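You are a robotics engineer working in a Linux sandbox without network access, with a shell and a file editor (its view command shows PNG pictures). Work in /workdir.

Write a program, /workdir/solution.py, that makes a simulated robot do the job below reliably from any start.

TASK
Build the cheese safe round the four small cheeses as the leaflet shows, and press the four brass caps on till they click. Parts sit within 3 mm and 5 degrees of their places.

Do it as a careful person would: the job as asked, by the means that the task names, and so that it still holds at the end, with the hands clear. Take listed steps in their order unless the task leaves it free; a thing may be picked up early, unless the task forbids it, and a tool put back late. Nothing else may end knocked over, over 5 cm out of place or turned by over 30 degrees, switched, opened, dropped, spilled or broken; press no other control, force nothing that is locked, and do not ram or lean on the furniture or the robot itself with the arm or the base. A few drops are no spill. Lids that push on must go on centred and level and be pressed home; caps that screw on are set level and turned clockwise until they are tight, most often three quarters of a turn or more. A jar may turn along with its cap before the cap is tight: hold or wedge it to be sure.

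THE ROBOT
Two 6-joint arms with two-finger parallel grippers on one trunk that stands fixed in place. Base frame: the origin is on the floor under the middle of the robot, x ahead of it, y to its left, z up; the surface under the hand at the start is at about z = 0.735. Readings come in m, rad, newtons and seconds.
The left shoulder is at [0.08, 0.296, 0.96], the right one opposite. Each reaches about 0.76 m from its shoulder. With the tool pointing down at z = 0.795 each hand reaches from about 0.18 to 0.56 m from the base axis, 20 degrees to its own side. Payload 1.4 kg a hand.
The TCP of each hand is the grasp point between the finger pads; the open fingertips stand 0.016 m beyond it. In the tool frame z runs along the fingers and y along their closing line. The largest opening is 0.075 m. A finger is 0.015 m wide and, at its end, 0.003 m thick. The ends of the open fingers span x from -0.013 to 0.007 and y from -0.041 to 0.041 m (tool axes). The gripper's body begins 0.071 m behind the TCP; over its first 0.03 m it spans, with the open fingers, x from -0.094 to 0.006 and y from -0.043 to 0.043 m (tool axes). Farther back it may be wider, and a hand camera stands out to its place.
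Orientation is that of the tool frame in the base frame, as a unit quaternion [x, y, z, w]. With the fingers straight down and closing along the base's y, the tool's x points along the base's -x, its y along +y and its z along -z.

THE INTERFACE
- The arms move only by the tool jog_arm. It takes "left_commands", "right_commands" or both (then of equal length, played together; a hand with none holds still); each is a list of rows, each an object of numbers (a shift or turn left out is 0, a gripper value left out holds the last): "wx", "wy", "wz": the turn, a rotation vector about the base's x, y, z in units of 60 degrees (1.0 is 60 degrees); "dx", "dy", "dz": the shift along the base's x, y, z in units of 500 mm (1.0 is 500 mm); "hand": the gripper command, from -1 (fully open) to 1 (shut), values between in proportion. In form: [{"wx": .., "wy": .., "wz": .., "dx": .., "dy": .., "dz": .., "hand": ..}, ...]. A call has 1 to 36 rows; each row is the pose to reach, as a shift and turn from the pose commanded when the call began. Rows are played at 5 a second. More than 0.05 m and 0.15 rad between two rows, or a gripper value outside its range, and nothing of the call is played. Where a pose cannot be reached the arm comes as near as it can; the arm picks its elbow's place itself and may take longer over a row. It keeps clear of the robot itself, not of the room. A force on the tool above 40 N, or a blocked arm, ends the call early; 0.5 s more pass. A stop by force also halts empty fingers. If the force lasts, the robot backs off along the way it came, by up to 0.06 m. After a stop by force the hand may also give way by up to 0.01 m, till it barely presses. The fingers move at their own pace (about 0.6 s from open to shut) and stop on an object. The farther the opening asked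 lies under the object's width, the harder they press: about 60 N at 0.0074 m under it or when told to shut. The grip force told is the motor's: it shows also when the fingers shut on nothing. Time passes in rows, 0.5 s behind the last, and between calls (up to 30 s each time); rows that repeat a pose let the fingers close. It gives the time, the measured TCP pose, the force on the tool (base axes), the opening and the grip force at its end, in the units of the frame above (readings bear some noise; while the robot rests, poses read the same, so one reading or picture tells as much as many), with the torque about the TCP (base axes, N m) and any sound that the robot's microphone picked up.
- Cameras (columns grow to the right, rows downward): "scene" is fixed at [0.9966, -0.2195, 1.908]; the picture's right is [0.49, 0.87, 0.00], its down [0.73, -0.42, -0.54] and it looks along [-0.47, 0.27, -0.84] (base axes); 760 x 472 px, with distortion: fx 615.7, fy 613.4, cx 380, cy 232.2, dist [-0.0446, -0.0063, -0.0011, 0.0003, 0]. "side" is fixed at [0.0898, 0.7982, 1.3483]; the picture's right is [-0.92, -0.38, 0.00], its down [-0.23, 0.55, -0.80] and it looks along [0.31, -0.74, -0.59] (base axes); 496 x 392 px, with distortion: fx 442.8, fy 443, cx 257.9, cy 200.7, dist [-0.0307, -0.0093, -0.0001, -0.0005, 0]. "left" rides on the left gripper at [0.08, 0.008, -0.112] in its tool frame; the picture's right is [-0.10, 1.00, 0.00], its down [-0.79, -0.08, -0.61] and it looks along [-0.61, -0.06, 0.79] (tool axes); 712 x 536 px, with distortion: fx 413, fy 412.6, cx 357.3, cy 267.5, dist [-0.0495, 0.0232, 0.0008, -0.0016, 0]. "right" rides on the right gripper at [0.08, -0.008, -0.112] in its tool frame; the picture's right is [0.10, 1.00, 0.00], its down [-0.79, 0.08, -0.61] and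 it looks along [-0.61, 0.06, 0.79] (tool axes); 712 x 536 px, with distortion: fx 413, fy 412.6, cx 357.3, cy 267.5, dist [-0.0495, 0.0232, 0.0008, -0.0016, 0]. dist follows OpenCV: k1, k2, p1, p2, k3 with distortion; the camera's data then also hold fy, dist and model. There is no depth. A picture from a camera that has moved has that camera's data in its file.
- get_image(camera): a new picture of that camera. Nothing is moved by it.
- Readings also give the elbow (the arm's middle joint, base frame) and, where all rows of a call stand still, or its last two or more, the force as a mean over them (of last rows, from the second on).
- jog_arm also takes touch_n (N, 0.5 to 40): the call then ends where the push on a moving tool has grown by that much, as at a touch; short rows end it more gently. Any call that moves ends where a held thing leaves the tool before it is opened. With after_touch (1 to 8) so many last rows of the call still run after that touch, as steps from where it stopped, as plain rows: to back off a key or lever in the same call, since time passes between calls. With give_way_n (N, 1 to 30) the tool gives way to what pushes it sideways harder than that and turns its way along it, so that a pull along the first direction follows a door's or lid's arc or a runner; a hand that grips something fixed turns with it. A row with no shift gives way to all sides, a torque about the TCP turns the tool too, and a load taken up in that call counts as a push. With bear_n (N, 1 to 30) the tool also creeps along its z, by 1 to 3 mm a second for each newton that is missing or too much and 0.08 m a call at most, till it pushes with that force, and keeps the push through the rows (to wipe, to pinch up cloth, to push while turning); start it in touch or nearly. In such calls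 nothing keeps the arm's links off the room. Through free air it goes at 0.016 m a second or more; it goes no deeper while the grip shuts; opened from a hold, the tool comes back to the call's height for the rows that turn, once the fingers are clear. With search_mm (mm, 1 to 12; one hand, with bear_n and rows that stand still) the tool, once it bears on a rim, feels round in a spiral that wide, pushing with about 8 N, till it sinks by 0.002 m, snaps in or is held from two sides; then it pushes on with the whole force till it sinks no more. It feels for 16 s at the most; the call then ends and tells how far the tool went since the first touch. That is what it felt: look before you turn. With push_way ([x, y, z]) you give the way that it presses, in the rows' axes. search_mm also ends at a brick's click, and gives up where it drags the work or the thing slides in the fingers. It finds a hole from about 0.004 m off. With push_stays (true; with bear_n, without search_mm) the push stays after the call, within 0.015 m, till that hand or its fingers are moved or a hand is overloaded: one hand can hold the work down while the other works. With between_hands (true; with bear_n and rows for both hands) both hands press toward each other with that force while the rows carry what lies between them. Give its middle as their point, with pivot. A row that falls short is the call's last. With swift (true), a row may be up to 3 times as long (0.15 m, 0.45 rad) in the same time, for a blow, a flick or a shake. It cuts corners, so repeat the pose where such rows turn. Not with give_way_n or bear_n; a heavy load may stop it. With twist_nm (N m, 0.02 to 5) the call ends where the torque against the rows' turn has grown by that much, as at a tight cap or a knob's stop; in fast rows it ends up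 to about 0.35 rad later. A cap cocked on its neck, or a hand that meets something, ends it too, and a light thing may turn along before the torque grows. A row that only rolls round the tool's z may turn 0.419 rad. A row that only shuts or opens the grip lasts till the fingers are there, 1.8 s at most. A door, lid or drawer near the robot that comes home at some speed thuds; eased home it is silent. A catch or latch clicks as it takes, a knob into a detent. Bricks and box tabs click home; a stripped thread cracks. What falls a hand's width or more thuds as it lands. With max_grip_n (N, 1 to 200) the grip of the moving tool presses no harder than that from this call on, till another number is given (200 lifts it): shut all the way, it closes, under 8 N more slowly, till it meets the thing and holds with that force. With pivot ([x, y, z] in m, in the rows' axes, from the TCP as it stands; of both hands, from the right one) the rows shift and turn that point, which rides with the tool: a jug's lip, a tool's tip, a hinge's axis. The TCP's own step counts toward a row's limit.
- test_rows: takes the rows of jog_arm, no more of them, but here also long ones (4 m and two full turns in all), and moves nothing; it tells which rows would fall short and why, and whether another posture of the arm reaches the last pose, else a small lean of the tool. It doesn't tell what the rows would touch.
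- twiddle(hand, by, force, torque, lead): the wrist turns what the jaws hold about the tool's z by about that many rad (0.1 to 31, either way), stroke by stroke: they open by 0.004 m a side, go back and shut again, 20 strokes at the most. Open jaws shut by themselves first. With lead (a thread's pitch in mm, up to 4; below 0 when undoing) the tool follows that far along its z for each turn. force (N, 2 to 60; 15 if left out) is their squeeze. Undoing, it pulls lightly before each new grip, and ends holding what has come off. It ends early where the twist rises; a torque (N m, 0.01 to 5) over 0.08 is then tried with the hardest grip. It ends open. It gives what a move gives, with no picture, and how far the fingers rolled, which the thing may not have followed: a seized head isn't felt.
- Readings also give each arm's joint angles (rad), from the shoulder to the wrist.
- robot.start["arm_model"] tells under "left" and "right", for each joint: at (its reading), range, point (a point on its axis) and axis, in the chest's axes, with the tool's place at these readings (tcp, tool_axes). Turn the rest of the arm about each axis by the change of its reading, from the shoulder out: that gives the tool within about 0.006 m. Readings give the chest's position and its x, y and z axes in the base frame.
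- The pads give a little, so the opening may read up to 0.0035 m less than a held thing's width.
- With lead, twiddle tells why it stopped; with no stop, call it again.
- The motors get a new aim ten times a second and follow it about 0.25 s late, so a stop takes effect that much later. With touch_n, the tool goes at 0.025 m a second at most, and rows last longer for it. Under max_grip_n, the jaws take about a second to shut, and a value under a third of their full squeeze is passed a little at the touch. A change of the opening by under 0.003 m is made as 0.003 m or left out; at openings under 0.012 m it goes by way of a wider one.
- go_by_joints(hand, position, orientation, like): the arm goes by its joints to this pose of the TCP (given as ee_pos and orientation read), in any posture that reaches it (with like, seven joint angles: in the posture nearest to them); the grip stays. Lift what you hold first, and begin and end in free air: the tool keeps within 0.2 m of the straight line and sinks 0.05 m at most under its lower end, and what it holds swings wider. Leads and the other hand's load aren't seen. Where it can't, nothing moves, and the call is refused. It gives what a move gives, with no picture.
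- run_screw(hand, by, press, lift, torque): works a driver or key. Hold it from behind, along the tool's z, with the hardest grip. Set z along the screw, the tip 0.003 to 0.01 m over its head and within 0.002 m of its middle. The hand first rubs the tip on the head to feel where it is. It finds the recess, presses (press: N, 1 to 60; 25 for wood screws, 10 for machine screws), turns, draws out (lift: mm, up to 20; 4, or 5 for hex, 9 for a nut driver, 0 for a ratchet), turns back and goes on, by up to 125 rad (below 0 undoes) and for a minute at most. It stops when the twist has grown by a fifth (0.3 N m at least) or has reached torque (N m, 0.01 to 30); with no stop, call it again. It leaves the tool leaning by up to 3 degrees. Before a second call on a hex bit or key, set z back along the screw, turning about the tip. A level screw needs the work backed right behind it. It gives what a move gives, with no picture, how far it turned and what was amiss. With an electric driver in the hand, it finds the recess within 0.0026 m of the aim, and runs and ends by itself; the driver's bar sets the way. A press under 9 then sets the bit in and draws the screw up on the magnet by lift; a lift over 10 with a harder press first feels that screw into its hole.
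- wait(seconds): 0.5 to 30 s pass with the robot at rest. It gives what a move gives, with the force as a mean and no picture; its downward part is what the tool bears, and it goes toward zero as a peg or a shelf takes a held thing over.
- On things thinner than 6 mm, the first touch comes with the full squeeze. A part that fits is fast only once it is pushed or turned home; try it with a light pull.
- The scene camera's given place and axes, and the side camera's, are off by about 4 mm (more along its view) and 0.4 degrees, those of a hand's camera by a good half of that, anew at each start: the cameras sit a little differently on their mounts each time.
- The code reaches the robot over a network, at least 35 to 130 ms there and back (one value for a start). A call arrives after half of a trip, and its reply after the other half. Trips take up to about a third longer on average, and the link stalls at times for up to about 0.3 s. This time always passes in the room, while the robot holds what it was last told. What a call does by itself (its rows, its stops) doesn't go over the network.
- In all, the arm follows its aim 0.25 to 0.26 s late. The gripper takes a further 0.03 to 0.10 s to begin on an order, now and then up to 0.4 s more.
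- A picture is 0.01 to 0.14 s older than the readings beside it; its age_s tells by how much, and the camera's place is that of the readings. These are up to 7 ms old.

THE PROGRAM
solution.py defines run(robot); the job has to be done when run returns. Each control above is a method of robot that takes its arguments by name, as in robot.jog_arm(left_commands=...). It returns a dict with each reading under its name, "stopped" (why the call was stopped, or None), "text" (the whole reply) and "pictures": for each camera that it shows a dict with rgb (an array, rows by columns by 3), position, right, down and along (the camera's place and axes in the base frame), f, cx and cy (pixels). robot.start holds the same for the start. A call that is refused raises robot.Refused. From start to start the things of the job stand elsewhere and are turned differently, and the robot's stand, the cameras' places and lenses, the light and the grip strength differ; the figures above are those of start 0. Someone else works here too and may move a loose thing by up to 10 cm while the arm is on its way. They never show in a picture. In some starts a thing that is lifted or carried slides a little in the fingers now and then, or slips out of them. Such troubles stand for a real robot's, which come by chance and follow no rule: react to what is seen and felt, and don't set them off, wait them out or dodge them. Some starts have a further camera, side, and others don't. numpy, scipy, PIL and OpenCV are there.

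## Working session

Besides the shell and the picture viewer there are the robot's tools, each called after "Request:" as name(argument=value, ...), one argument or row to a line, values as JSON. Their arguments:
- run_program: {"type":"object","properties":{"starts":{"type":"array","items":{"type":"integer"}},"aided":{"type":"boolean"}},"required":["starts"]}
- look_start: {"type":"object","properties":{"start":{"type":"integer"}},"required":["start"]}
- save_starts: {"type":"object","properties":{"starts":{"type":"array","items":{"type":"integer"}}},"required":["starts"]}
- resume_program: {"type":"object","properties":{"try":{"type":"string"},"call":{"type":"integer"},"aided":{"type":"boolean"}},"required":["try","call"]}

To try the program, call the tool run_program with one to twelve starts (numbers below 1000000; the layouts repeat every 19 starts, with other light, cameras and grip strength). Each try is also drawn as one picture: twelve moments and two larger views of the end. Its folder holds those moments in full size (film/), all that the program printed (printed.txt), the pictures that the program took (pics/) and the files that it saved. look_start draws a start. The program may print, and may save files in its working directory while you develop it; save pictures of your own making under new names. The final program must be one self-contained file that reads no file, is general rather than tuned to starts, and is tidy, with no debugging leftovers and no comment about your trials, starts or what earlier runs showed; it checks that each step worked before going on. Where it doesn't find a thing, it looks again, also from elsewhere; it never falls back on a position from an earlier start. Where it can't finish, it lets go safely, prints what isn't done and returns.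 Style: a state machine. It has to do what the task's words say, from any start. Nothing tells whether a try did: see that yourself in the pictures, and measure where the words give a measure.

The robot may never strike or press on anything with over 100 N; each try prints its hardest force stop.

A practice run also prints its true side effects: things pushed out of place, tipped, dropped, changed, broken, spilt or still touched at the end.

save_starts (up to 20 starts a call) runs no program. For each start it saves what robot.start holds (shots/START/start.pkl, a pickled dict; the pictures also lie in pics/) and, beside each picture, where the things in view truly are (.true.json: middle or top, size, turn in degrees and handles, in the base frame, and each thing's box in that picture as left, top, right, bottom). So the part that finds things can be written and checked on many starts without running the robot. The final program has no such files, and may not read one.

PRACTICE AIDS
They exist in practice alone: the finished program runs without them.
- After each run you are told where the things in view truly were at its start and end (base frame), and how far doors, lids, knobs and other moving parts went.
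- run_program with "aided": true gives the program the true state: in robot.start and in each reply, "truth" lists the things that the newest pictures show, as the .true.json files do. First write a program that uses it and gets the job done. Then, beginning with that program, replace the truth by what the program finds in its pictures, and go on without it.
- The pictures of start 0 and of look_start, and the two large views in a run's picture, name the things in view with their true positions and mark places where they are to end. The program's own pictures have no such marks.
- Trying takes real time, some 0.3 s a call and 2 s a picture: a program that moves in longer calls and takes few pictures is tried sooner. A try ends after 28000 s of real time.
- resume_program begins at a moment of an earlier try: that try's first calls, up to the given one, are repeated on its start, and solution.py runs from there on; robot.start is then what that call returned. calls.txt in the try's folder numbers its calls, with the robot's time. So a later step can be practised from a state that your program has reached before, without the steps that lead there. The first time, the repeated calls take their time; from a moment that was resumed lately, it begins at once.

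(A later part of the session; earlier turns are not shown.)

```bash
cd /workdir; cat src/25_parts* src/26_hand* src/30_camera*
```

```text
# ---------------------------------------------------------------- the kit
# Sizes are in mm. Each part's origin is the middle of its foot, with z up as it stands in the safe.

SOCKET, RING, RECESS, BASE_TOP, SHOULDER, POST_TOP, DECK = 70, 30, 7, 28, 15, 125, 9


def carried(E, T):
    """Edge samples moved by a pose."""
    return np.c_[apply(T, E[:, AT]), (E[:, 3:CUE].reshape(-1, 3) @ T[:3, :3].T).reshape(len(E), -1), E[:, CUE]]


def all_round(edges, turns=(0, 1, 2, 3)):
    """Edge samples repeated at quarter turns about z."""
    return [carried(np.vstack(edges), pose(rz(k * np.pi / 2))) for k in turns]


def base_shape():
    sockets = [oblong(6.35, 6.35, BASE_TOP, WHITE, at=SOCKET * c, hole=True, pitch=2.5) for c in CORNERS]
    return Shape([box(90, 90, (0, BASE_TOP - RECESS))]
                 + [box(90, (56.5 * s, 90 * s), (0, BASE_TOP)) for s in (1, -1)]
                 + [box((56.5 * s, 90 * s), 90, (0, BASE_TOP)) for s in (1, -1)],
                 [oblong(90, 90, BASE_TOP, WHITE), oblong(56.5, 56.5, BASE_TOP, LIGHT, hole=True, pitch=7)] + sockets)


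def rack_shape():
    middles = np.arange(-5, 6) * 10.4
    slats = np.vstack([line((-55, y, DECK), (55, y, DECK), (0, -1, 0), UP, LIGHT if y < 55 else ANY, 9) for y in middles + 3.5])
    slats = slats[np.abs(np.linalg.norm(np.abs(slats[:, :2]) / MM - RING, axis=1) - 23) > 5]
    ends = [line((55.6, y - 3, DECK), (55.6, y + 3, DECK), (-1, 0, 0), UP, ANY)[:1] for y in middles]
    out = circle(1 / MM, 0, BRASS, count=20)[:, AT]
    rings = [samples((out * r + (RING, RING, z)) * MM, np.cross(UP, out), out * (22.9 - r) + UP * (11.5 - z), out * side, BRASS)
             for r, z, side in ((23.8, DECK, 1), (22, 14, 1), (22, DECK, -1), (23.8, 14, -1))]
    peg = drum((7, DECK), (7, 46), (4.5, 49), sides=16)
    return Shape([box(55.5, 55.5, (0, DECK)), peg], all_round([slats] + ends, (0, 2)) + all_round(rings))


def cheese_shape(cue):
    body = drum((17.8, 0), (20, 8), (20, 18), (17.8, 26), sides=20)
    return Shape([body], [circle(17.8, 26, ANY, count=16)], [(body, cue)], rough=0.7)


def post_shape():
    out, edges = (1, 0, 0), [line((11, 11, SHOULDER), (11, 11, POST_TOP), (-1, -1, 0), (0, 0, 0), ANY, 8)]
    for s in (1, -1):
        edges += [line((11, 3.2 * s, SHOULDER), (11, 3.2 * s, POST_TOP), (0, s, 0), out, LIGHT, 8),
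                  line((11, 3.2 * s, POST_TOP), (11, 11 * s, POST_TOP), (-1, 0, 0), UP, ANY),
                  line((11, 3.2 * s, POST_TOP), (6, 3.2 * s, POST_TOP), (0, s, 0), UP, ANY),
                  line((11, 3.2 * s, SHOULDER), (11, 11 * s, SHOULDER), UP, out, ANY, 2.5)]
    pin = drum((3.9, POST_TOP), (3.9, 145.6), (1.8, 148), sides=16)
    return Shape([box(11, 11, (SHOULDER, POST_TOP)), box(6, 6, (0, SHOULDER)), pin], all_round(edges), [(pin, BRASS)])


def panel_shape():
    half, edges = 58.25, []
    for s in (1, -1):
        face = (0, s, 0)
        edges += [line((0, 6 * s, 109), (half, 6 * s, 109), (0, -s, 0), UP, LIGHT, 7),
                  line((half, 6 * s, 109), (half, 2 * s, 109), (-1, 0, 0), UP, LIGHT),
                  line((63.5, 2.5 * s, 5), (63.5, 2.5 * s, 104), (0, -s, 0), (1, 0, 0), ANY, 8),
                  line((half, 6 * s, 0), (half, 6 * s, 109), (0, -s, 0), (1, 0, 0), ANY, 8),
                  line((63.5, 2.5 * s, 5), (63.5, 2.5 * s, 104), (-1, 0, 0), face, GREEN, 10),
                  line((0, 6 * s, 0), (half, 6 * s, 0), UP, face, GREEN, 7),
                  line((0, 6 * s, 97), (46, 6 * s, 97), UP, face, GREEN, 8)]
    rails = [box(half, 6, (0, 12)), box(half, 6, (97, 109))]
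    stiles = [box((46.5 * s, half * s), 6, (0, 109)) for s in (1, -1)]
    return Shape(rails + stiles + [box(63.5, 2.5, (0, 109))], all_round(edges, (0, 2)))


def roof_shape():
    hip = Solid(np.array([(*(c * r), z) for c in CORNERS for r, z in ((55, 10), (46, 21))]) * MM)
    knob = drum((10, 31), (13, 35), (13, 44), (11.5, 47), (6, 49), sides=20)
    holes = [circle(5.1, 10, LIGHT, at=SOCKET * c, hole=True, count=12) for c in CORNERS]
    return Shape([box(86, 86, (0, 10)), hip, drum((8, 21), (8, 31)), knob],
                 [oblong(86, 86, 10, GREEN, pitch=6)] + holes, [(knob, WHITE)])


def cap_shape():
    body = drum((9, 0), (9, 15.4), (6.2, 20), (1, 24), sides=20)
    return Shape([body], [circle(4.4, 0, LIGHT, hole=True, count=10, facing=-UP)], [(body, BRASS)])


def leaflet_shape():
    """The card leans back from its lower edge, which runs along y."""
    corners = np.array([(0, 210, 5), (0, -210, 5), (149, -210, 262), (149, 210, 262)])
    card = Solid(np.vstack([corners, corners + (3, 0, -2)]) * MM)
    foot = box((0, 190), 210, (0, 3))
    struts = Solid(np.vstack([card.corners, foot.corners]) * (1, 0.5, 1))
    edges = [line(corners[k], corners[(k + 1) % 4], corners.mean(0) - corners[k], (0, 0, 0), ANY, 14) for k in (1, 2, 3)]
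    return Shape([card, foot, struts], edges + [oblong(95, 210, 3, WHITE, at=(95, 0), pitch=10)], rough=1.5)


def slab_shape(half_x, half_y, height):
    body = box(half_x, half_y, (0, height))
    return Shape([body], [], [(body, DARK)])


SHAPES = {"base": base_shape(), "roof": roof_shape(), "panel": panel_shape(), "rack": rack_shape(), "post": post_shape(),
          "cheese": cheese_shape(WHITE), "shaded cheese": cheese_shape(ANY), "cap": cap_shape(), "leaflet": leaflet_shape(),
          "stand": slab_shape(104, 25, 21), "holder": slab_shape(96, 75, 18), "board": slab_shape(126, 24, 8)}
ROWS = {"stand": ("post", [shift(k * 0.052, 0, 0.006) for k in (-1.5, -0.5, 0.5, 1.5)]),
        "holder": ("panel", [pose(rz(np.pi / 2), (k * 0.05, 0, 0.0045)) for k in (-1.5, -0.5, 0.5, 1.5)])}


def row_shape(kind):
    """A stand or holder with its four parts in it."""
    part, slab, poses = SHAPES[ROWS[kind][0]], SHAPES[kind], ROWS[kind][1]
    return Shape(slab.solids + [Solid(apply(T, s.corners)) for T in poses for s in part.solids],
                 [carried(part.edges, T) for T in poses],
                 slab.rims + [(Solid(apply(T, s.corners)), cue) for T in poses for s, cue in part.rims])


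# ---------------------------------------------------------------- the hand
# A finger's sections, in mm along the tool's z: its rear edge's x, and its inner and outer face's y from the pad.

FINGER = np.array([(15.2, -4.5, 0, 2.6), (11.3, -8, 0, 3.2), (1.5, -17, 0, 5), (-12.2, -29, 0.8, 7.4),
                   (-30, -45.4, 1.9, 14.8), (-44, -62, 2.5, 20.7), (-57, -94, 3, 25), (-71, -94, 3, 25)])
FINGER_FRONT, WIDEST = 6.5, 0.075
MOUNTS = {"left": pose(rot([-0.49668, -0.54725, 1.60188]), [0.0795, 0.0079, -0.1112]),
          "right": pose(rot([-0.53382, -0.48385, 1.41534]), [0.0795, -0.0077, -0.112])}


@functools.lru_cache(maxsize=None)
def hand_shape(opening_mm):
    """The gripper as it hides things from a camera, and the outline of its fingers."""
    solids, edges = [box((-95, 8), 50, (-110, -68)), box((-20, 9), 50, (-75, -56))], []
    for s in (1, -1):
        def at(x, y, z):
            return np.array([x, s * (opening_mm / 2 + y), z])
        for rows in (FINGER[:4], FINGER[3:6], FINGER[5:]):
            solids.append(Solid([at(x, y, z) * MM for z, rear, *faces in rows for x in (rear, FINGER_FRONT) for y in faces]))
        for (z0, rear0, inner0, outer0), (z1, rear1, inner1, outer1) in zip(FINGER[:5], FINGER[1:6]):
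            edges.append(line(at(FINGER_FRONT, outer0, z0), at(FINGER_FRONT, outer1, z1), (0, -s, 0), (0, 0, 0), DARK, 2.5))
            if z1 > -40:
                edges.append(line(at(rear0, inner0, z0), at(rear1, inner1, z1), (0, s, 0), (0, 0, 0), DARK, 3))
        edges.append(line(at(FINGER_FRONT, 0, 15), at(-4.5, 0, 15), (0, s, 0), (0, 0, 0), DARK, 2.5))
    return Shape(solids, edges)


@functools.lru_cache(maxsize=None)
def hand_balls(opening_mm):
    """The gripper and its camera as balls (x, y, z, radius), to keep them clear of things."""
    balls = []
    for z in (15.2, 10, 4, -3, -11, -20, -30, -42, -55, -68):
        rear, inner, outer = (np.interp(-z, -FINGER[:, 0], FINGER[:, k]) for k in (1, 2, 3))
        r = min((outer - inner) / 2, 7)
        for x in np.linspace(rear + r, FINGER_FRONT - r, int((FINGER_FRONT - rear) / (4 + r)) + 2):
            balls += [(x, s * (opening_mm / 2 + y), min(z, 15.2 - r), r) for s in (1, -1) for y in {inner + r, outer - r}]
    balls += [(x, y, -80, 13) for x in np.linspace(-82, -4, 5) for y in np.linspace(-36, 36, 5)]
    balls += [(-44, 0, z, 36) for z in (-110, -135, -160)]
    balls += [(x, 0, -118, 9) for x in (0, 15, 30, 45)] + [(70, 0, -115, 16), (82, 0, -114, 26)]
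    return np.array(balls) * MM


LIMBS = [(1, Shape([box(45, 45, (-40, 310))])), (2, Shape([box(42, 42, (-45, 290))])), (3, Shape([box(38, 38, (-30, 110))])),
         (5, Shape([box(32, 32, (-20, 70))]))]

# ---------------------------------------------------------------- pictures

class Picture:
    """One picture with its lens, and the cue maps in which the parts' edges are sought."""

    def __init__(self, camera, data):
        self.camera = camera
        self.rgb = np.asarray(data["rgb"], np.float32)
        self.focal = np.array([data["f"], data.get("fy", data["f"])])
        self.centre = np.array([data["cx"], data["cy"]]) - 0.5
        self.dist = np.asarray(data.get("dist", np.zeros(5)), float)
        self.size = np.array(self.rgb.shape[1::-1])
        u, _, v = np.linalg.svd(np.array([data["right"], data["down"], data["along"]]).T)
        self.given = pose(u @ v, data["position"])
        self.maps = {}

    def project(self, P):
        xy = P[..., :2] / np.maximum(P[..., 2:], 1e-3)
        x, y = xy[..., 0], xy[..., 1]
        k1, k2, p1, p2 = self.dist[:4]
        r = np.minimum(x * x + y * y, 1.6)
        gain = 1 + r * (k1 + k2 * r)
        bent = np.stack([x * gain + 2 * p1 * x * y + p2 * (r + 2 * x * x),
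                         y * gain + 2 * p2 * x * y + p1 * (r + 2 * y * y)], -1)
        return bent * self.focal + self.centre

    def rays(self, uv):
        K = np.array([[self.focal[0], 0, self.centre[0]], [0, self.focal[1], self.centre[1]], [0, 0, 1]])
        xy = cv2.undistortPoints(np.asarray(uv, float).reshape(-1, 1, 2), K, self.dist).reshape(-1, 2)
        return np.c_[xy, np.ones(len(xy))]

    def shows(self, P, border=4):
        uv = self.project(P)
        return (P[..., 2] > 0.02) & np.all((uv > border) & (uv < self.size - 1 - border), -1)

    def cues(self, blur):
        """Maps in which a part stands out by about one from what is round it."""
        if blur not in self.maps:
            if blur == 0:
                r, g, b = cv2.split(np.log(cv2.GaussianBlur(self.rgb, (0, 0), 0.7) + 12))
                light = (r + g + b) / 3
                self.maps[0] = np.stack([b / 0.45, (g - r) / 0.3, light / 0.25,
                                         (0.3 * r + 0.7 * g - b) / 0.35, -light / 0.5, light / 0.2])
            else:
                self.maps[blur] = np.stack([cv2.GaussianBlur(m, (0, 0), blur) for m in self.cues(0)])
        return self.maps[blur]

    def tints(self):
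        """Maps, from 0 to 1, of how well each pixel has the kit's colours."""
        def above(x, width):
            return np.clip(0.5 + x / width, 0, 1)

        def blurred(image, width):
            return cv2.GaussianBlur(image, (0, 0), width)

        r, g, b = cv2.split(np.log(blurred(self.rgb, 0.7) + 12))
        red, yellow, light = r - g, g - b, (r + g + b) / 3
        grain = blurred(np.abs(light - blurred(light, 2)), 2.5)
        return np.stack([above(0.17 - red, 0.1) * above(red + 0.1, 0.08) * above(0.33 - yellow, 0.14) * above(light - 4.85, 0.5),
                         above(-0.1 - red, 0.1) * above(yellow + 0.03, 0.1),
                         above(yellow - 0.72, 0.3) * above(0.58 - red, 0.2),
                         above(4.4 - light, 0.5) * above(red - 0.15, 0.2),
                         above(grain - 0.06, 0.08) * blurred(above(yellow - 0.25, 0.2) * above(0.35 - red, 0.1), 2)])


def pick(image, uv):
    uv = uv.astype(np.float32)
    return cv2.remap(image, uv[..., 0], uv[..., 1], cv2.INTER_LINEAR, borderMode=cv2.BORDER_REPLICATE)


def contrast(maps, cue, inside, outside):
    """How well the cue maps step down from the inside points to the outside ones; edges run along axis 1."""
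    step = np.zeros(inside.shape[:2], np.float32)
    for c in np.unique(cue):
        own = cue == c
        d = pick(maps[c], inside[:, own]) - pick(maps[c], outside[:, own])
        step[:, own] = np.abs(d) * 0.7 if c == ANY else d
    return np.clip(step, -0.4, 1)
```

```bash
cd /workdir; cat src/40_fit* src/45_seek* src/50_belief*
```

```text
# ---------------------------------------------------------------- fitting a shape to a picture

class Outline:
    """Edge samples of a shape at a pose T in the camera's axes, as they fall in the picture."""

    def __init__(self, picture, edges, T):
        self.edges, self.cue = edges, edges[:, CUE].astype(int)
        P = apply(T, edges[:, AT])
        self.uv = picture.project(P)
        along = unit(picture.project(P + 1e-4 * edges[:, ALONG] @ T[:3, :3].T) - self.uv)
        normal = np.c_[-along[:, 1], along[:, 0]]
        inward = picture.project(P + 1e-4 * edges[:, INWARD] @ T[:3, :3].T) - self.uv
        self.normal = normal * np.where((normal * inward).sum(1) < 0, -1, 1)[:, None]
        n = self.normal * picture.focal / P[:, 2:]
        pull = np.c_[n, -(n * P[:, :2]).sum(1) / P[:, 2]] @ T[:3, :3]
        self.slope = np.c_[pull, np.cross(edges[:, AT], pull)]      # pixels along the normal per change of pose

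    def weigh(self, root):
        """For a doubt of root times its transpose: how each sample moves with it, and how much each should count.
        The few samples that alone fix some direction count for more."""
        slope = self.slope @ root
        say = (slope @ np.linalg.inv(slope.T @ slope + np.eye(6) * len(slope) * 0.05) * slope).sum(1) + 1e-9
        return slope, 0.4 / len(say) + 0.6 * say / say.sum()


def search_pose(picture, edges, T, root, rng):
    """Coarse to fine random search for the pose, among those that the doubt allows, whose edges show best."""
    edges = edges[::max(1, len(edges) // 130)]
    outline = Outline(picture, edges, T)
    slope, weight = outline.weigh(root)
    gram = slope.T @ (slope * weight[:, None])
    reach = np.sqrt(np.trace(gram))
    if reach < 1.2:
        return T
    levels = [w for w in (12, 8, 5, 3, 2, 1.5) if w <= max(1.5, 0.6 * reach)]
    z = np.vstack([np.zeros((1, 6)), rng.normal(size=(int(np.clip(120 * reach, 300, 1800)), 6)) * 1.25])
    for width in levels + [1.5]:
        d = z @ root.T
        R = T[:3, :3] @ Rotation.from_rotvec(d[:, 3:]).as_matrix()
        P = edges[:, AT] @ R.transpose(0, 2, 1) + apply(T, d[:, :3])[:, None]
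        uv = picture.project(P.astype(np.float32))
        step = contrast(picture.cues(width / 2 if width > 2 else 0), outline.cue,
                        uv + outline.normal * width, uv - outline.normal * width)
        step[np.any((uv < 1) | (uv > picture.size - 2), -1)] = 0.15
        order = np.argsort(0.006 * (z ** 2).sum(1) - step @ weight)
        best = z[order[:24]]
        jitter = np.linalg.cholesky(np.linalg.inv(gram * (3.0 / width) ** 2 + np.eye(6) * 3))
        z = np.vstack([best, np.repeat(best, 18, 0) + rng.normal(size=(24 * 18, 6)) @ jitter.T])
    return T @ step_pose(root @ best[0])


def find_edges(picture, outline, reach):
    """For each sample: the distance to the likeliest edge along its normal, and how clear that edge is."""
    s = np.arange(-np.ceil(reach) - 2, np.ceil(reach) + 2.1, 0.5)
    path = outline.uv + s[:, None, None] * outline.normal
    beside = np.c_[-outline.normal[:, 1], outline.normal[:, 0]]
    colour = sum(pick(picture.rgb, path + beside * k) for k in (-1.0, 0.0, 1.0)) / 3
    change = np.linalg.norm(colour[3:] + colour[2:-1] - colour[1:-2] - colour[:-3], axis=2) / 2
    middle, s = (path[1:-2] + path[2:-1]) / 2, (s[1:-2] + s[2:-1]) / 2
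    clear = contrast(picture.cues(0), outline.cue, middle + 1.5 * outline.normal, middle - 1.5 * outline.normal)
    clear = np.where(outline.cue == ANY, np.maximum(clear, np.minimum(change / 25, 0.7)), clear)
    peak = np.zeros(change.shape, bool)
    peak[1:-1] = (change[1:-1] >= change[2:]) & (change[1:-1] > change[:-2]) & (change[1:-1] > 3)
    merit = peak * np.maximum(clear, 0) * np.sqrt(np.minimum(change, 30)) * np.exp(-(s[:, None] / reach) ** 2)
    k, i = np.clip(merit.argmax(0), 1, len(s) - 2), np.arange(len(outline.uv))
    a, b, c = change[k - 1, i], change[k, i], change[k + 1, i]
    offset = s[k] + 0.5 * np.clip(0.5 * (a - c) / np.minimum(a - 2 * b + c, -1e-6), -1, 1)
    return offset, np.where(merit[k, i] > 0, np.clip((clear[k, i] - 0.1) / 0.5, 0, 1), 0)


class Fit:
    """What a picture tells of a pose: information and evidence about its change from the expected one."""

    def __init__(self, picture, visible, expected, cov, rng, rough=0.0):
        self.T, self.share, self.count, self.surprise = expected, 0.0, 0, 0.0
        edges = visible(expected)
        if len(edges) < 8:
            return
        root = np.linalg.cholesky(cov + np.eye(6) * 1e-14)
        T = search_pose(picture, edges, expected, root, rng)
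        prior = np.linalg.inv(cov + np.eye(6) * 1e-14)
        blur = np.hypot(1, rough * picture.focal[0] / np.linalg.norm(T[:3, 3]))
        for turn, reach in enumerate(np.array([2, 1, 0.5, 0]) + 1.5 * blur):
            if turn < 2:
                edges = visible(T)
                if len(edges) < 8:
                    return
            outline = Outline(picture, edges, T)
            offset, clear = find_edges(picture, outline, reach)
            now = pose_step(inv(expected) @ T)
            wanted = offset + outline.slope @ now
            for _ in range(4):
                miss = wanted - outline.slope @ now
                weight = clear / (1 + (miss / (0.4 * reach)) ** 2) ** 2
                weight /= (0.35 * blur) ** 2 * (3 + weight.sum() / 25)       # neighbouring samples share their errors
                self.information = outline.slope.T @ (outline.slope * weight[:, None])
                self.evidence = outline.slope.T @ (wanted * weight)
                now = np.linalg.solve(prior + self.information, self.evidence)
            T = expected @ step_pose(now)
        self.T, self.edges = T, edges
        self.miss = wanted - outline.slope @ now
        self.found = (clear > 0.3) & (np.abs(self.miss) < blur)
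        self.count, self.share = len(edges), self.found @ outline.weigh(root)[1]
        self.surprise, self.misfit = now @ prior @ now, np.where(self.found, np.abs(self.miss) / blur, 1).mean()



# ---------------------------------------------------------------- seeking a thing anywhere on the table

PALE, MINT, GOLD, WALNUT, STRIPED = range(5)
TABLE_TOP = np.array([(0.205, -0.56), (0.88, 0.56)])


def spots(xs, ys, zs):
    return np.array(list(itertools.product(*map(np.atleast_1d, (xs, ys, zs)))), float)


def fence(half_x, half_y, z):
    """Spots round a rectangle."""
    share = np.array([-0.7, 0, 0.7])
    return np.vstack([spots((-half_x, half_x), share * half_y, z), spots(share * half_x, (-half_y, half_y), z)])


def hoop(radius, z):
    return circle(radius, z, ANY, count=8)[:, AT] / MM


class Clue:
    """One way for a thing to lie on the table, and the colours that it shows then.
    Marks are (spots in mm, tint, weight): with a negative weight the tint should end before those spots."""

    def __init__(self, shape, step, yaws, marks, rest=np.eye(4), loose=(0.7, 0.2), least=0.3):
        self.shape, self.step, self.rest, self.least, self.loose = shape, step * MM, rest, least, loose
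        self.yaws = np.array(yaws) * DEG
        self.marks = [(P * MM, tint, weight) for P, tint, weight in marks]

    def doubt(self, T, sideways, yaw):
        """The covariance of a pose that lies this way, give or take mm and degrees on the table."""
        A = adjoint(inv(T) @ pose(None, apply(T, self.shape.middle)))
        return A @ spread(np.array([sideways, sideways, self.loose[0]]), np.array([self.loose[1], self.loose[1], yaw])) @ A.T

    def seeds(self, picture, eye, unexplained, area):
        """The likeliest poses, each with its score."""
        xs, ys = (np.arange(a, b, self.step) for a, b in area.T)
        grid = spots(xs, ys, TABLE)
        seen = apply(inv(eye), grid).astype(np.float32)
        shown = picture.shows(seen, -30)
        if not shown.any():
            return []
        grid, seen = grid[shown], seen[shown]
        scores = np.zeros((len(self.yaws), len(grid)))
        for P, tint, weight in self.marks:
            image = np.where(unexplained, picture.tints[tint], np.float32(0.3))
            image[[0, -1]] = image[:, [0, -1]] = 0.3
            for score, yaw in zip(scores, self.yaws):
                uv = picture.project((P @ rz(yaw).T @ eye[:3, :3]).astype(np.float32)[:, None] + seen)
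                score += weight * np.hstack([pick(image, part) for part in np.array_split(uv, 1 + len(grid) // 30000, 1)]).mean(0)
        best, found = scores.max(0), []
        while len(found) < 8 and best.max() > self.least:
            k = best.argmax()
            found.append((best[k], pose(rz(self.yaws[scores[:, k].argmax()]), grid[k]) @ self.rest))
            best[np.linalg.norm(grid - grid[k], axis=1) < 3.5 * self.step] = 0
        return found


def all_clues():
    card = np.vstack([spots(149 * t, (-180, -60, 60, 180), 5 + 257 * t) for t in (0.1, 0.5, 0.9)])
    beside_card = np.vstack([spots(149 * t, (-240, 240), 5 + 257 * t) for t in (0.1, 0.5, 0.9)])
    pins, rails, square = (-78, -26, 26, 78), (-75, -25, 25, 75), range(0, 90, 10)
    return {
        "leaflet": [Clue(SHAPES["leaflet"], 14, range(-36, 37, 6), [
            (card, PALE, 0.6), (spots((15, 170), (-190, 0, 190), 3), PALE, 0.4), (beside_card, PALE, -0.3),
            (fence(118, 235, 0) + (95, 0, 0), PALE, -0.5)], least=0.25)],
        "base": [Clue(SHAPES["base"], 9, square, [(fence(76, 76, 28), PALE, 0.6), (spots((-40, 0, 40), (-40, 0, 40), 21), PALE, 0.4),
                                                  (fence(112, 112, 14), PALE, -0.8)])],
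        "roof": [Clue(SHAPES["roof"], 9, square, [(fence(74, 74, 10), MINT, 0.6), (fence(38, 38, 21), MINT, 0.4),
                                                  (fence(102, 102, 5), MINT, -0.8)])],
        "holder": [Clue(row_shape("holder"), 6, range(-30, 31, 6), [
            (spots(rails, (-52, -20, 20, 52), 109), MINT, 0.6), (spots(rails, (-53, 53), (50, 85)), MINT, 0.4),
            (spots(rails, (-75, 75), 112), MINT, -0.35), (spots((-97, 97), (-40, 0, 40), 112), MINT, -0.35)], least=0.2)],
        "stand": [Clue(row_shape("stand"), 6, range(48, 133, 7), [
            (spots(pins, 0, (136, 142, 148)), GOLD, 0.5), (spots(pins, 0, (50, 80, 110)), GOLD, 0.2), (fence(99, 21, 14), WALNUT, 0.5),
            (spots((-104, -52, 0, 52, 104), 0, 146), GOLD, -0.3), (fence(122, 44, 4), WALNUT, -0.4)], least=0.15)],
        "rack": [Clue(SHAPES["rack"], 7, square, [(spots((-42, -20, 20, 42), (-42, -20, 20, 42), 9), STRIPED, 1),
                                                  (fence(72, 72, 5), STRIPED, -1)], least=0.2)],
        "cheese": [Clue(SHAPES["cheese"], 5, [0], [(hoop(11, 24), PALE, 1), (hoop(36, 17), PALE, -0.8)], shift(0, 0, 0.005), (4, 10), 0.45)],
        "cap": [Clue(SHAPES["cap"], 3, [0], [(hoop(5.5, 9), GOLD, 1), (hoop(22, 9), GOLD, -1)], rest, (1, 2), 0.45)
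                for rest in (pose(ry(np.pi / 2), (-0.011, 0, 0.009)), np.eye(4))],
        "board": [Clue(SHAPES["board"], 8, range(60, 121, 6), [(fence(115, 15, 8), WALNUT, 1), (fence(142, 40, 2), WALNUT, -0.8)])]}


CLUES = all_clues()


# ---------------------------------------------------------------- where things are, and how surely

class Belief:
    """One Kalman filter over the arms' errors, the cameras' errors and the poses of all things."""

    def __init__(self):
        self.cov, self.nodes = np.zeros((0, 0)), []

    def add(self, node, cov):
        node.block = slice(len(self.cov), len(self.cov) + len(cov))
        self.cov = np.pad(self.cov, (0, len(cov)))
        self.cov[node.block, node.block] = cov
        self.nodes.append(node)

    def relative(self, origin, node):
        """A node's pose in the axes of another (None for the room's), and how that varies with the state."""
        T, J = node.locate()
        if origin is None:
            return T, J
        A, K = origin.locate()
        T = inv(A) @ T
        return T, J - adjoint(inv(T)) @ K

    def doubt(self, origin, node):
        J = self.relative(origin, node)[1]
        return J @ self.cov @ J.T

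    def learn(self, origin, node, information, evidence):
        """Takes in a measurement of a node's pose, given as a change from what relative() tells."""
        T, J = self.relative(origin, node)
        shared = self.cov @ J.T
        prior = J @ shared
        mix = np.linalg.inv(np.eye(6) + information @ prior)
        wanted = T @ step_pose(prior @ mix @ evidence)
        self.correct(shared @ mix @ evidence)
        rest = pose_step(inv(self.relative(origin, node)[0]) @ wanted)
        self.correct(shared @ mix @ information @ rest)
        self.cov -= shared @ mix @ information @ shared.T
        self.cov = (self.cov + self.cov.T) / 2

    def correct(self, change):
        for node in self.nodes:
            node.correct(change[node.block])

    def rewrite(self, block, J, noise):
        """Replaces some states by J times the old state, plus noise."""
        rows = J @ self.cov
        own = rows @ J.T + noise
        self.cov[block], self.cov[:, block] = rows, rows.T
        self.cov[block, block] = own


class Frame:
    """A pose that rides on a parent, or stands in the room."""

    def __init__(self, belief, T, cov, parent=None):
        self.belief, self.local, self.parent = belief, T, parent
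        belief.add(self, cov)

    @property
    def T(self):
        return self.local if self.parent is None else self.parent.T @ self.local

    def locate(self):
        T, J = (np.eye(4), np.zeros((6, len(self.belief.cov)))) if self.parent is None else self.parent.locate()
        J = adjoint(inv(self.local)) @ J
        J[:, self.block] += np.eye(6)
        return T @ self.local, J

    def correct(self, change):
        self.local = self.local @ step_pose(change)

    def loosen(self, cov):
        self.belief.cov[self.block, self.block] += cov

    def reset(self, T, cov, parent=None):
        self.local, self.parent = T, parent
        self.belief.rewrite(self.block, np.zeros((6, len(self.belief.cov))), cov)

    def hand_to(self, parent):
        """From now on it rides on another parent."""
        self.local, J = self.belief.relative(parent, self)
        self.parent = parent
        self.belief.rewrite(self.block, J, 0)


# ---------------------------------------------------------------- an arm's chain
# Joints: swing, shoulder, elbow, wrist pitch, wrist yaw and roll, all zero with the arm straight up.

UPPER_ARM, FOREARM, WRIST, BEND = 0.264, 0.25225, 0.074, 0.2402
WRIST_TO_TCP = shift(0.044, 0, 0.16635)
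JOINT_AXES = (2, 1, 1, 1, 0, 2)
LOWEST = np.array([-2.5, -1.5359, 0.0349, -1.5359, -1.5359, -2.0595])
HIGHEST = np.array([2.5, 2.0595, 3.0543, 1.5359, 1.5359, 2.0595])
WEIGHTS = ((1, 0.13, 1.2), (2, 0.12, 1.0), (3, 0.04, 0.45), (4, 0.03, 0.4), (5, 0.08, 0.6))   # link, reach, kg


class Chain:
    """An arm's links: as its motors report them, and as they truly lie, which is learnt from pictures."""

    LINKS, SAG, PLAY, SLOP = slice(0, 36), slice(36, 40), 40, slice(41, 47)
    SLOP_SIZE = np.array([0.1, 0.07, 0.08, 0.12, 0.1, 0.1]) * DEG

    def __init__(self, belief, side, q):
        self.belief, self.q, self.slack = belief, q, 0.0
        self.root = np.array([0.06, 0.3 if side == "left" else -0.3, 0.96])
        self.drawn = [shift(*self.root), shift(0.02, 0, 0), pose(ry(-BEND), (0, 0, UPPER_ARM)),
                      pose(ry(BEND), (0, 0, FOREARM)), shift(0, 0, WRIST), np.eye(4)]
        self.errors = np.zeros(47)
        self.errors[self.SAG], self.errors[self.PLAY] = np.array([0.03, 0.03, 0.4, 0.4]) * DEG, 0.15 * DEG
        links = np.repeat([(7 * MM, 0.7 * DEG)] + [(0.7 * MM, 0.08 * DEG)] * 5, 3, 1)
        links[np.arange(6), 3 + np.array(JOINT_AXES)] = np.array([1.5, 1.5, 1.5, 2.5, 2.5, 3]) * DEG
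        belief.add(self, np.diag(np.r_[links.ravel(), np.array([0.06, 0.08, 0.25, 0.3, 0.05]) * DEG, self.SLOP_SIZE] ** 2))
        self.correct(0)

    def correct(self, change):
        self.errors += change
        self.built = [D @ step_pose(e) for D, e in zip(self.drawn, self.errors[self.LINKS].reshape(6, 6))]

    @staticmethod
    def unfold(links, q):
        frames = [np.eye(4)]
        for j, link in enumerate(links):
            frames.append(frames[-1] @ link @ pose(turn_about(JOINT_AXES[j], q[..., j])))
        return frames[1:] + [frames[-1] @ WRIST_TO_TCP]

    def reported(self, q):
        """The tool's pose as the robot reads and takes it."""
        return self.unfold(self.drawn, q)[-1]

    def strain(self, q):
        """The torques that the arm's weight puts on shoulder, elbow and wrist."""
        F = self.unfold(self.drawn, q)
        moments = [(k, kg * 9.81, F[k][..., :3, 3] + reach * F[k][..., :3, 2]) for k, reach, kg in WEIGHTS]
        return np.stack([sum(w * (np.cross(UP, p - F[j][..., :3, 3]) * F[j][..., :3, JOINT_AXES[j]]).sum(-1)
                             for k, w, p in moments if k >= j) for j in range(1, 5)], -1)

    def frames(self, q):
        """Where the links and, last, the tool truly lie at these joint readings."""
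        true = q + self.errors[self.SLOP]
        true[..., 0] += self.slack * self.errors[self.PLAY]
        true[..., 1:5] += self.errors[self.SAG] * self.strain(q)
        return self.unfold(self.built, true)

    @property
    def T(self):
        return self.frames(self.q)[-1]

    def locate(self):
        F = self.frames(self.q)
        back, own = inv(F[-1]), np.zeros((6, len(self.errors)))
        for j in range(6):
            own[:, 6 * j:6 * j + 6] = adjoint(back @ (F[j - 1] if j else np.eye(4)) @ self.built[j])
        joints = own[:, np.arange(6) * 6 + 3 + JOINT_AXES]
        own[:, self.SAG], own[:, self.PLAY], own[:, self.SLOP] = joints[:, 1:5] * self.strain(self.q), joints[:, 0] * self.slack, joints
        J = np.zeros((6, len(self.belief.cov)))
        J[:, self.block] = own
        return F[-1], J

    def advance(self, q, asked=None):
        """The joints now read q, after being asked along some postures. What was learnt about their slop fades.
        The swing joint has play: the arm trails its motor, from -1 to 1 times that play."""
        asked = q[None] if asked is None else asked
        way = np.maximum(np.abs(asked - self.q).max(0) - 0.3 * DEG, np.abs(q - self.q))
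        keep = np.exp(-(way + 0.3 * way.max()) / (np.array([1, 12, 12, 12, 12, 5]) * DEG))
        block = slice(self.block.start + self.SLOP.start, self.block.stop)
        J = np.zeros((6, len(self.belief.cov)))
        J[:, block] = np.diag(keep)
        self.belief.rewrite(block, J, np.diag(self.SLOP_SIZE ** 2 * (1 - keep ** 2)))
        self.errors[self.SLOP] *= keep
        friction, swing = min(abs(asked[-1, 0] - q[0]), 0.4 * DEG), self.q[0]
        for aim, lag in [(a, friction + 0.02 * DEG) for a in asked[:, 0]] + [(q[0], 0.08 * DEG)]:
            step = np.clip(swing, aim - lag, aim + lag) - swing
            swing, self.slack = swing + step, np.clip(self.slack - step / max(self.errors[self.PLAY], 0.05 * DEG), -1, 1)
        self.q = q

    def joints_for_reported(self, T):
        """Joint readings for reported tool poses; out of reach, those of the stretched arm."""
        W = (T @ inv(WRIST_TO_TCP))[..., :3, 3] - self.root
        swing = heading(W)
        M = rz(-swing) @ T[..., :3, :3]
        yaw, pitch = -np.arcsin(np.clip(M[..., 1, 2], -1, 1)), np.arctan2(M[..., 0, 2], M[..., 2, 2]) % (2 * np.pi)
        N = rx(-yaw) @ ry(-pitch) @ M
        out, up = np.hypot(W[..., 0], W[..., 1]) - 0.02 - WRIST * np.sin(pitch), W[..., 2] - WRIST * np.cos(pitch)
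        fold = np.arccos(np.clip((out ** 2 + up ** 2 - UPPER_ARM ** 2 - FOREARM ** 2) / (2 * UPPER_ARM * FOREARM), -1, 1))
        shoulder = np.arctan2(out, up) - np.arctan2(FOREARM * np.sin(fold), UPPER_ARM + FOREARM * np.cos(fold))
        return np.stack([swing, shoulder, fold + BEND, pitch - shoulder - fold - BEND, yaw, heading(N[..., 0])], -1)

    def joints_for(self, T, rounds=4):
        """Joint readings that truly bring the tool to T, and how many rad are to spare (below 0: out of reach)."""
        ideal = self.joints_for_reported(T)
        q = ideal.copy()
        for _ in range(rounds):
            q = q + wrap(ideal - self.joints_for_reported(self.frames(q)[-1]))
        spare = np.minimum(q - LOWEST, HIGHEST - q).min(-1)
        straight = np.minimum(q[..., 2], ideal[..., 2]) - BEND - 0.15
        return q, np.minimum(np.minimum(spare, straight), 1.35 - np.abs(q[..., 4]))
```

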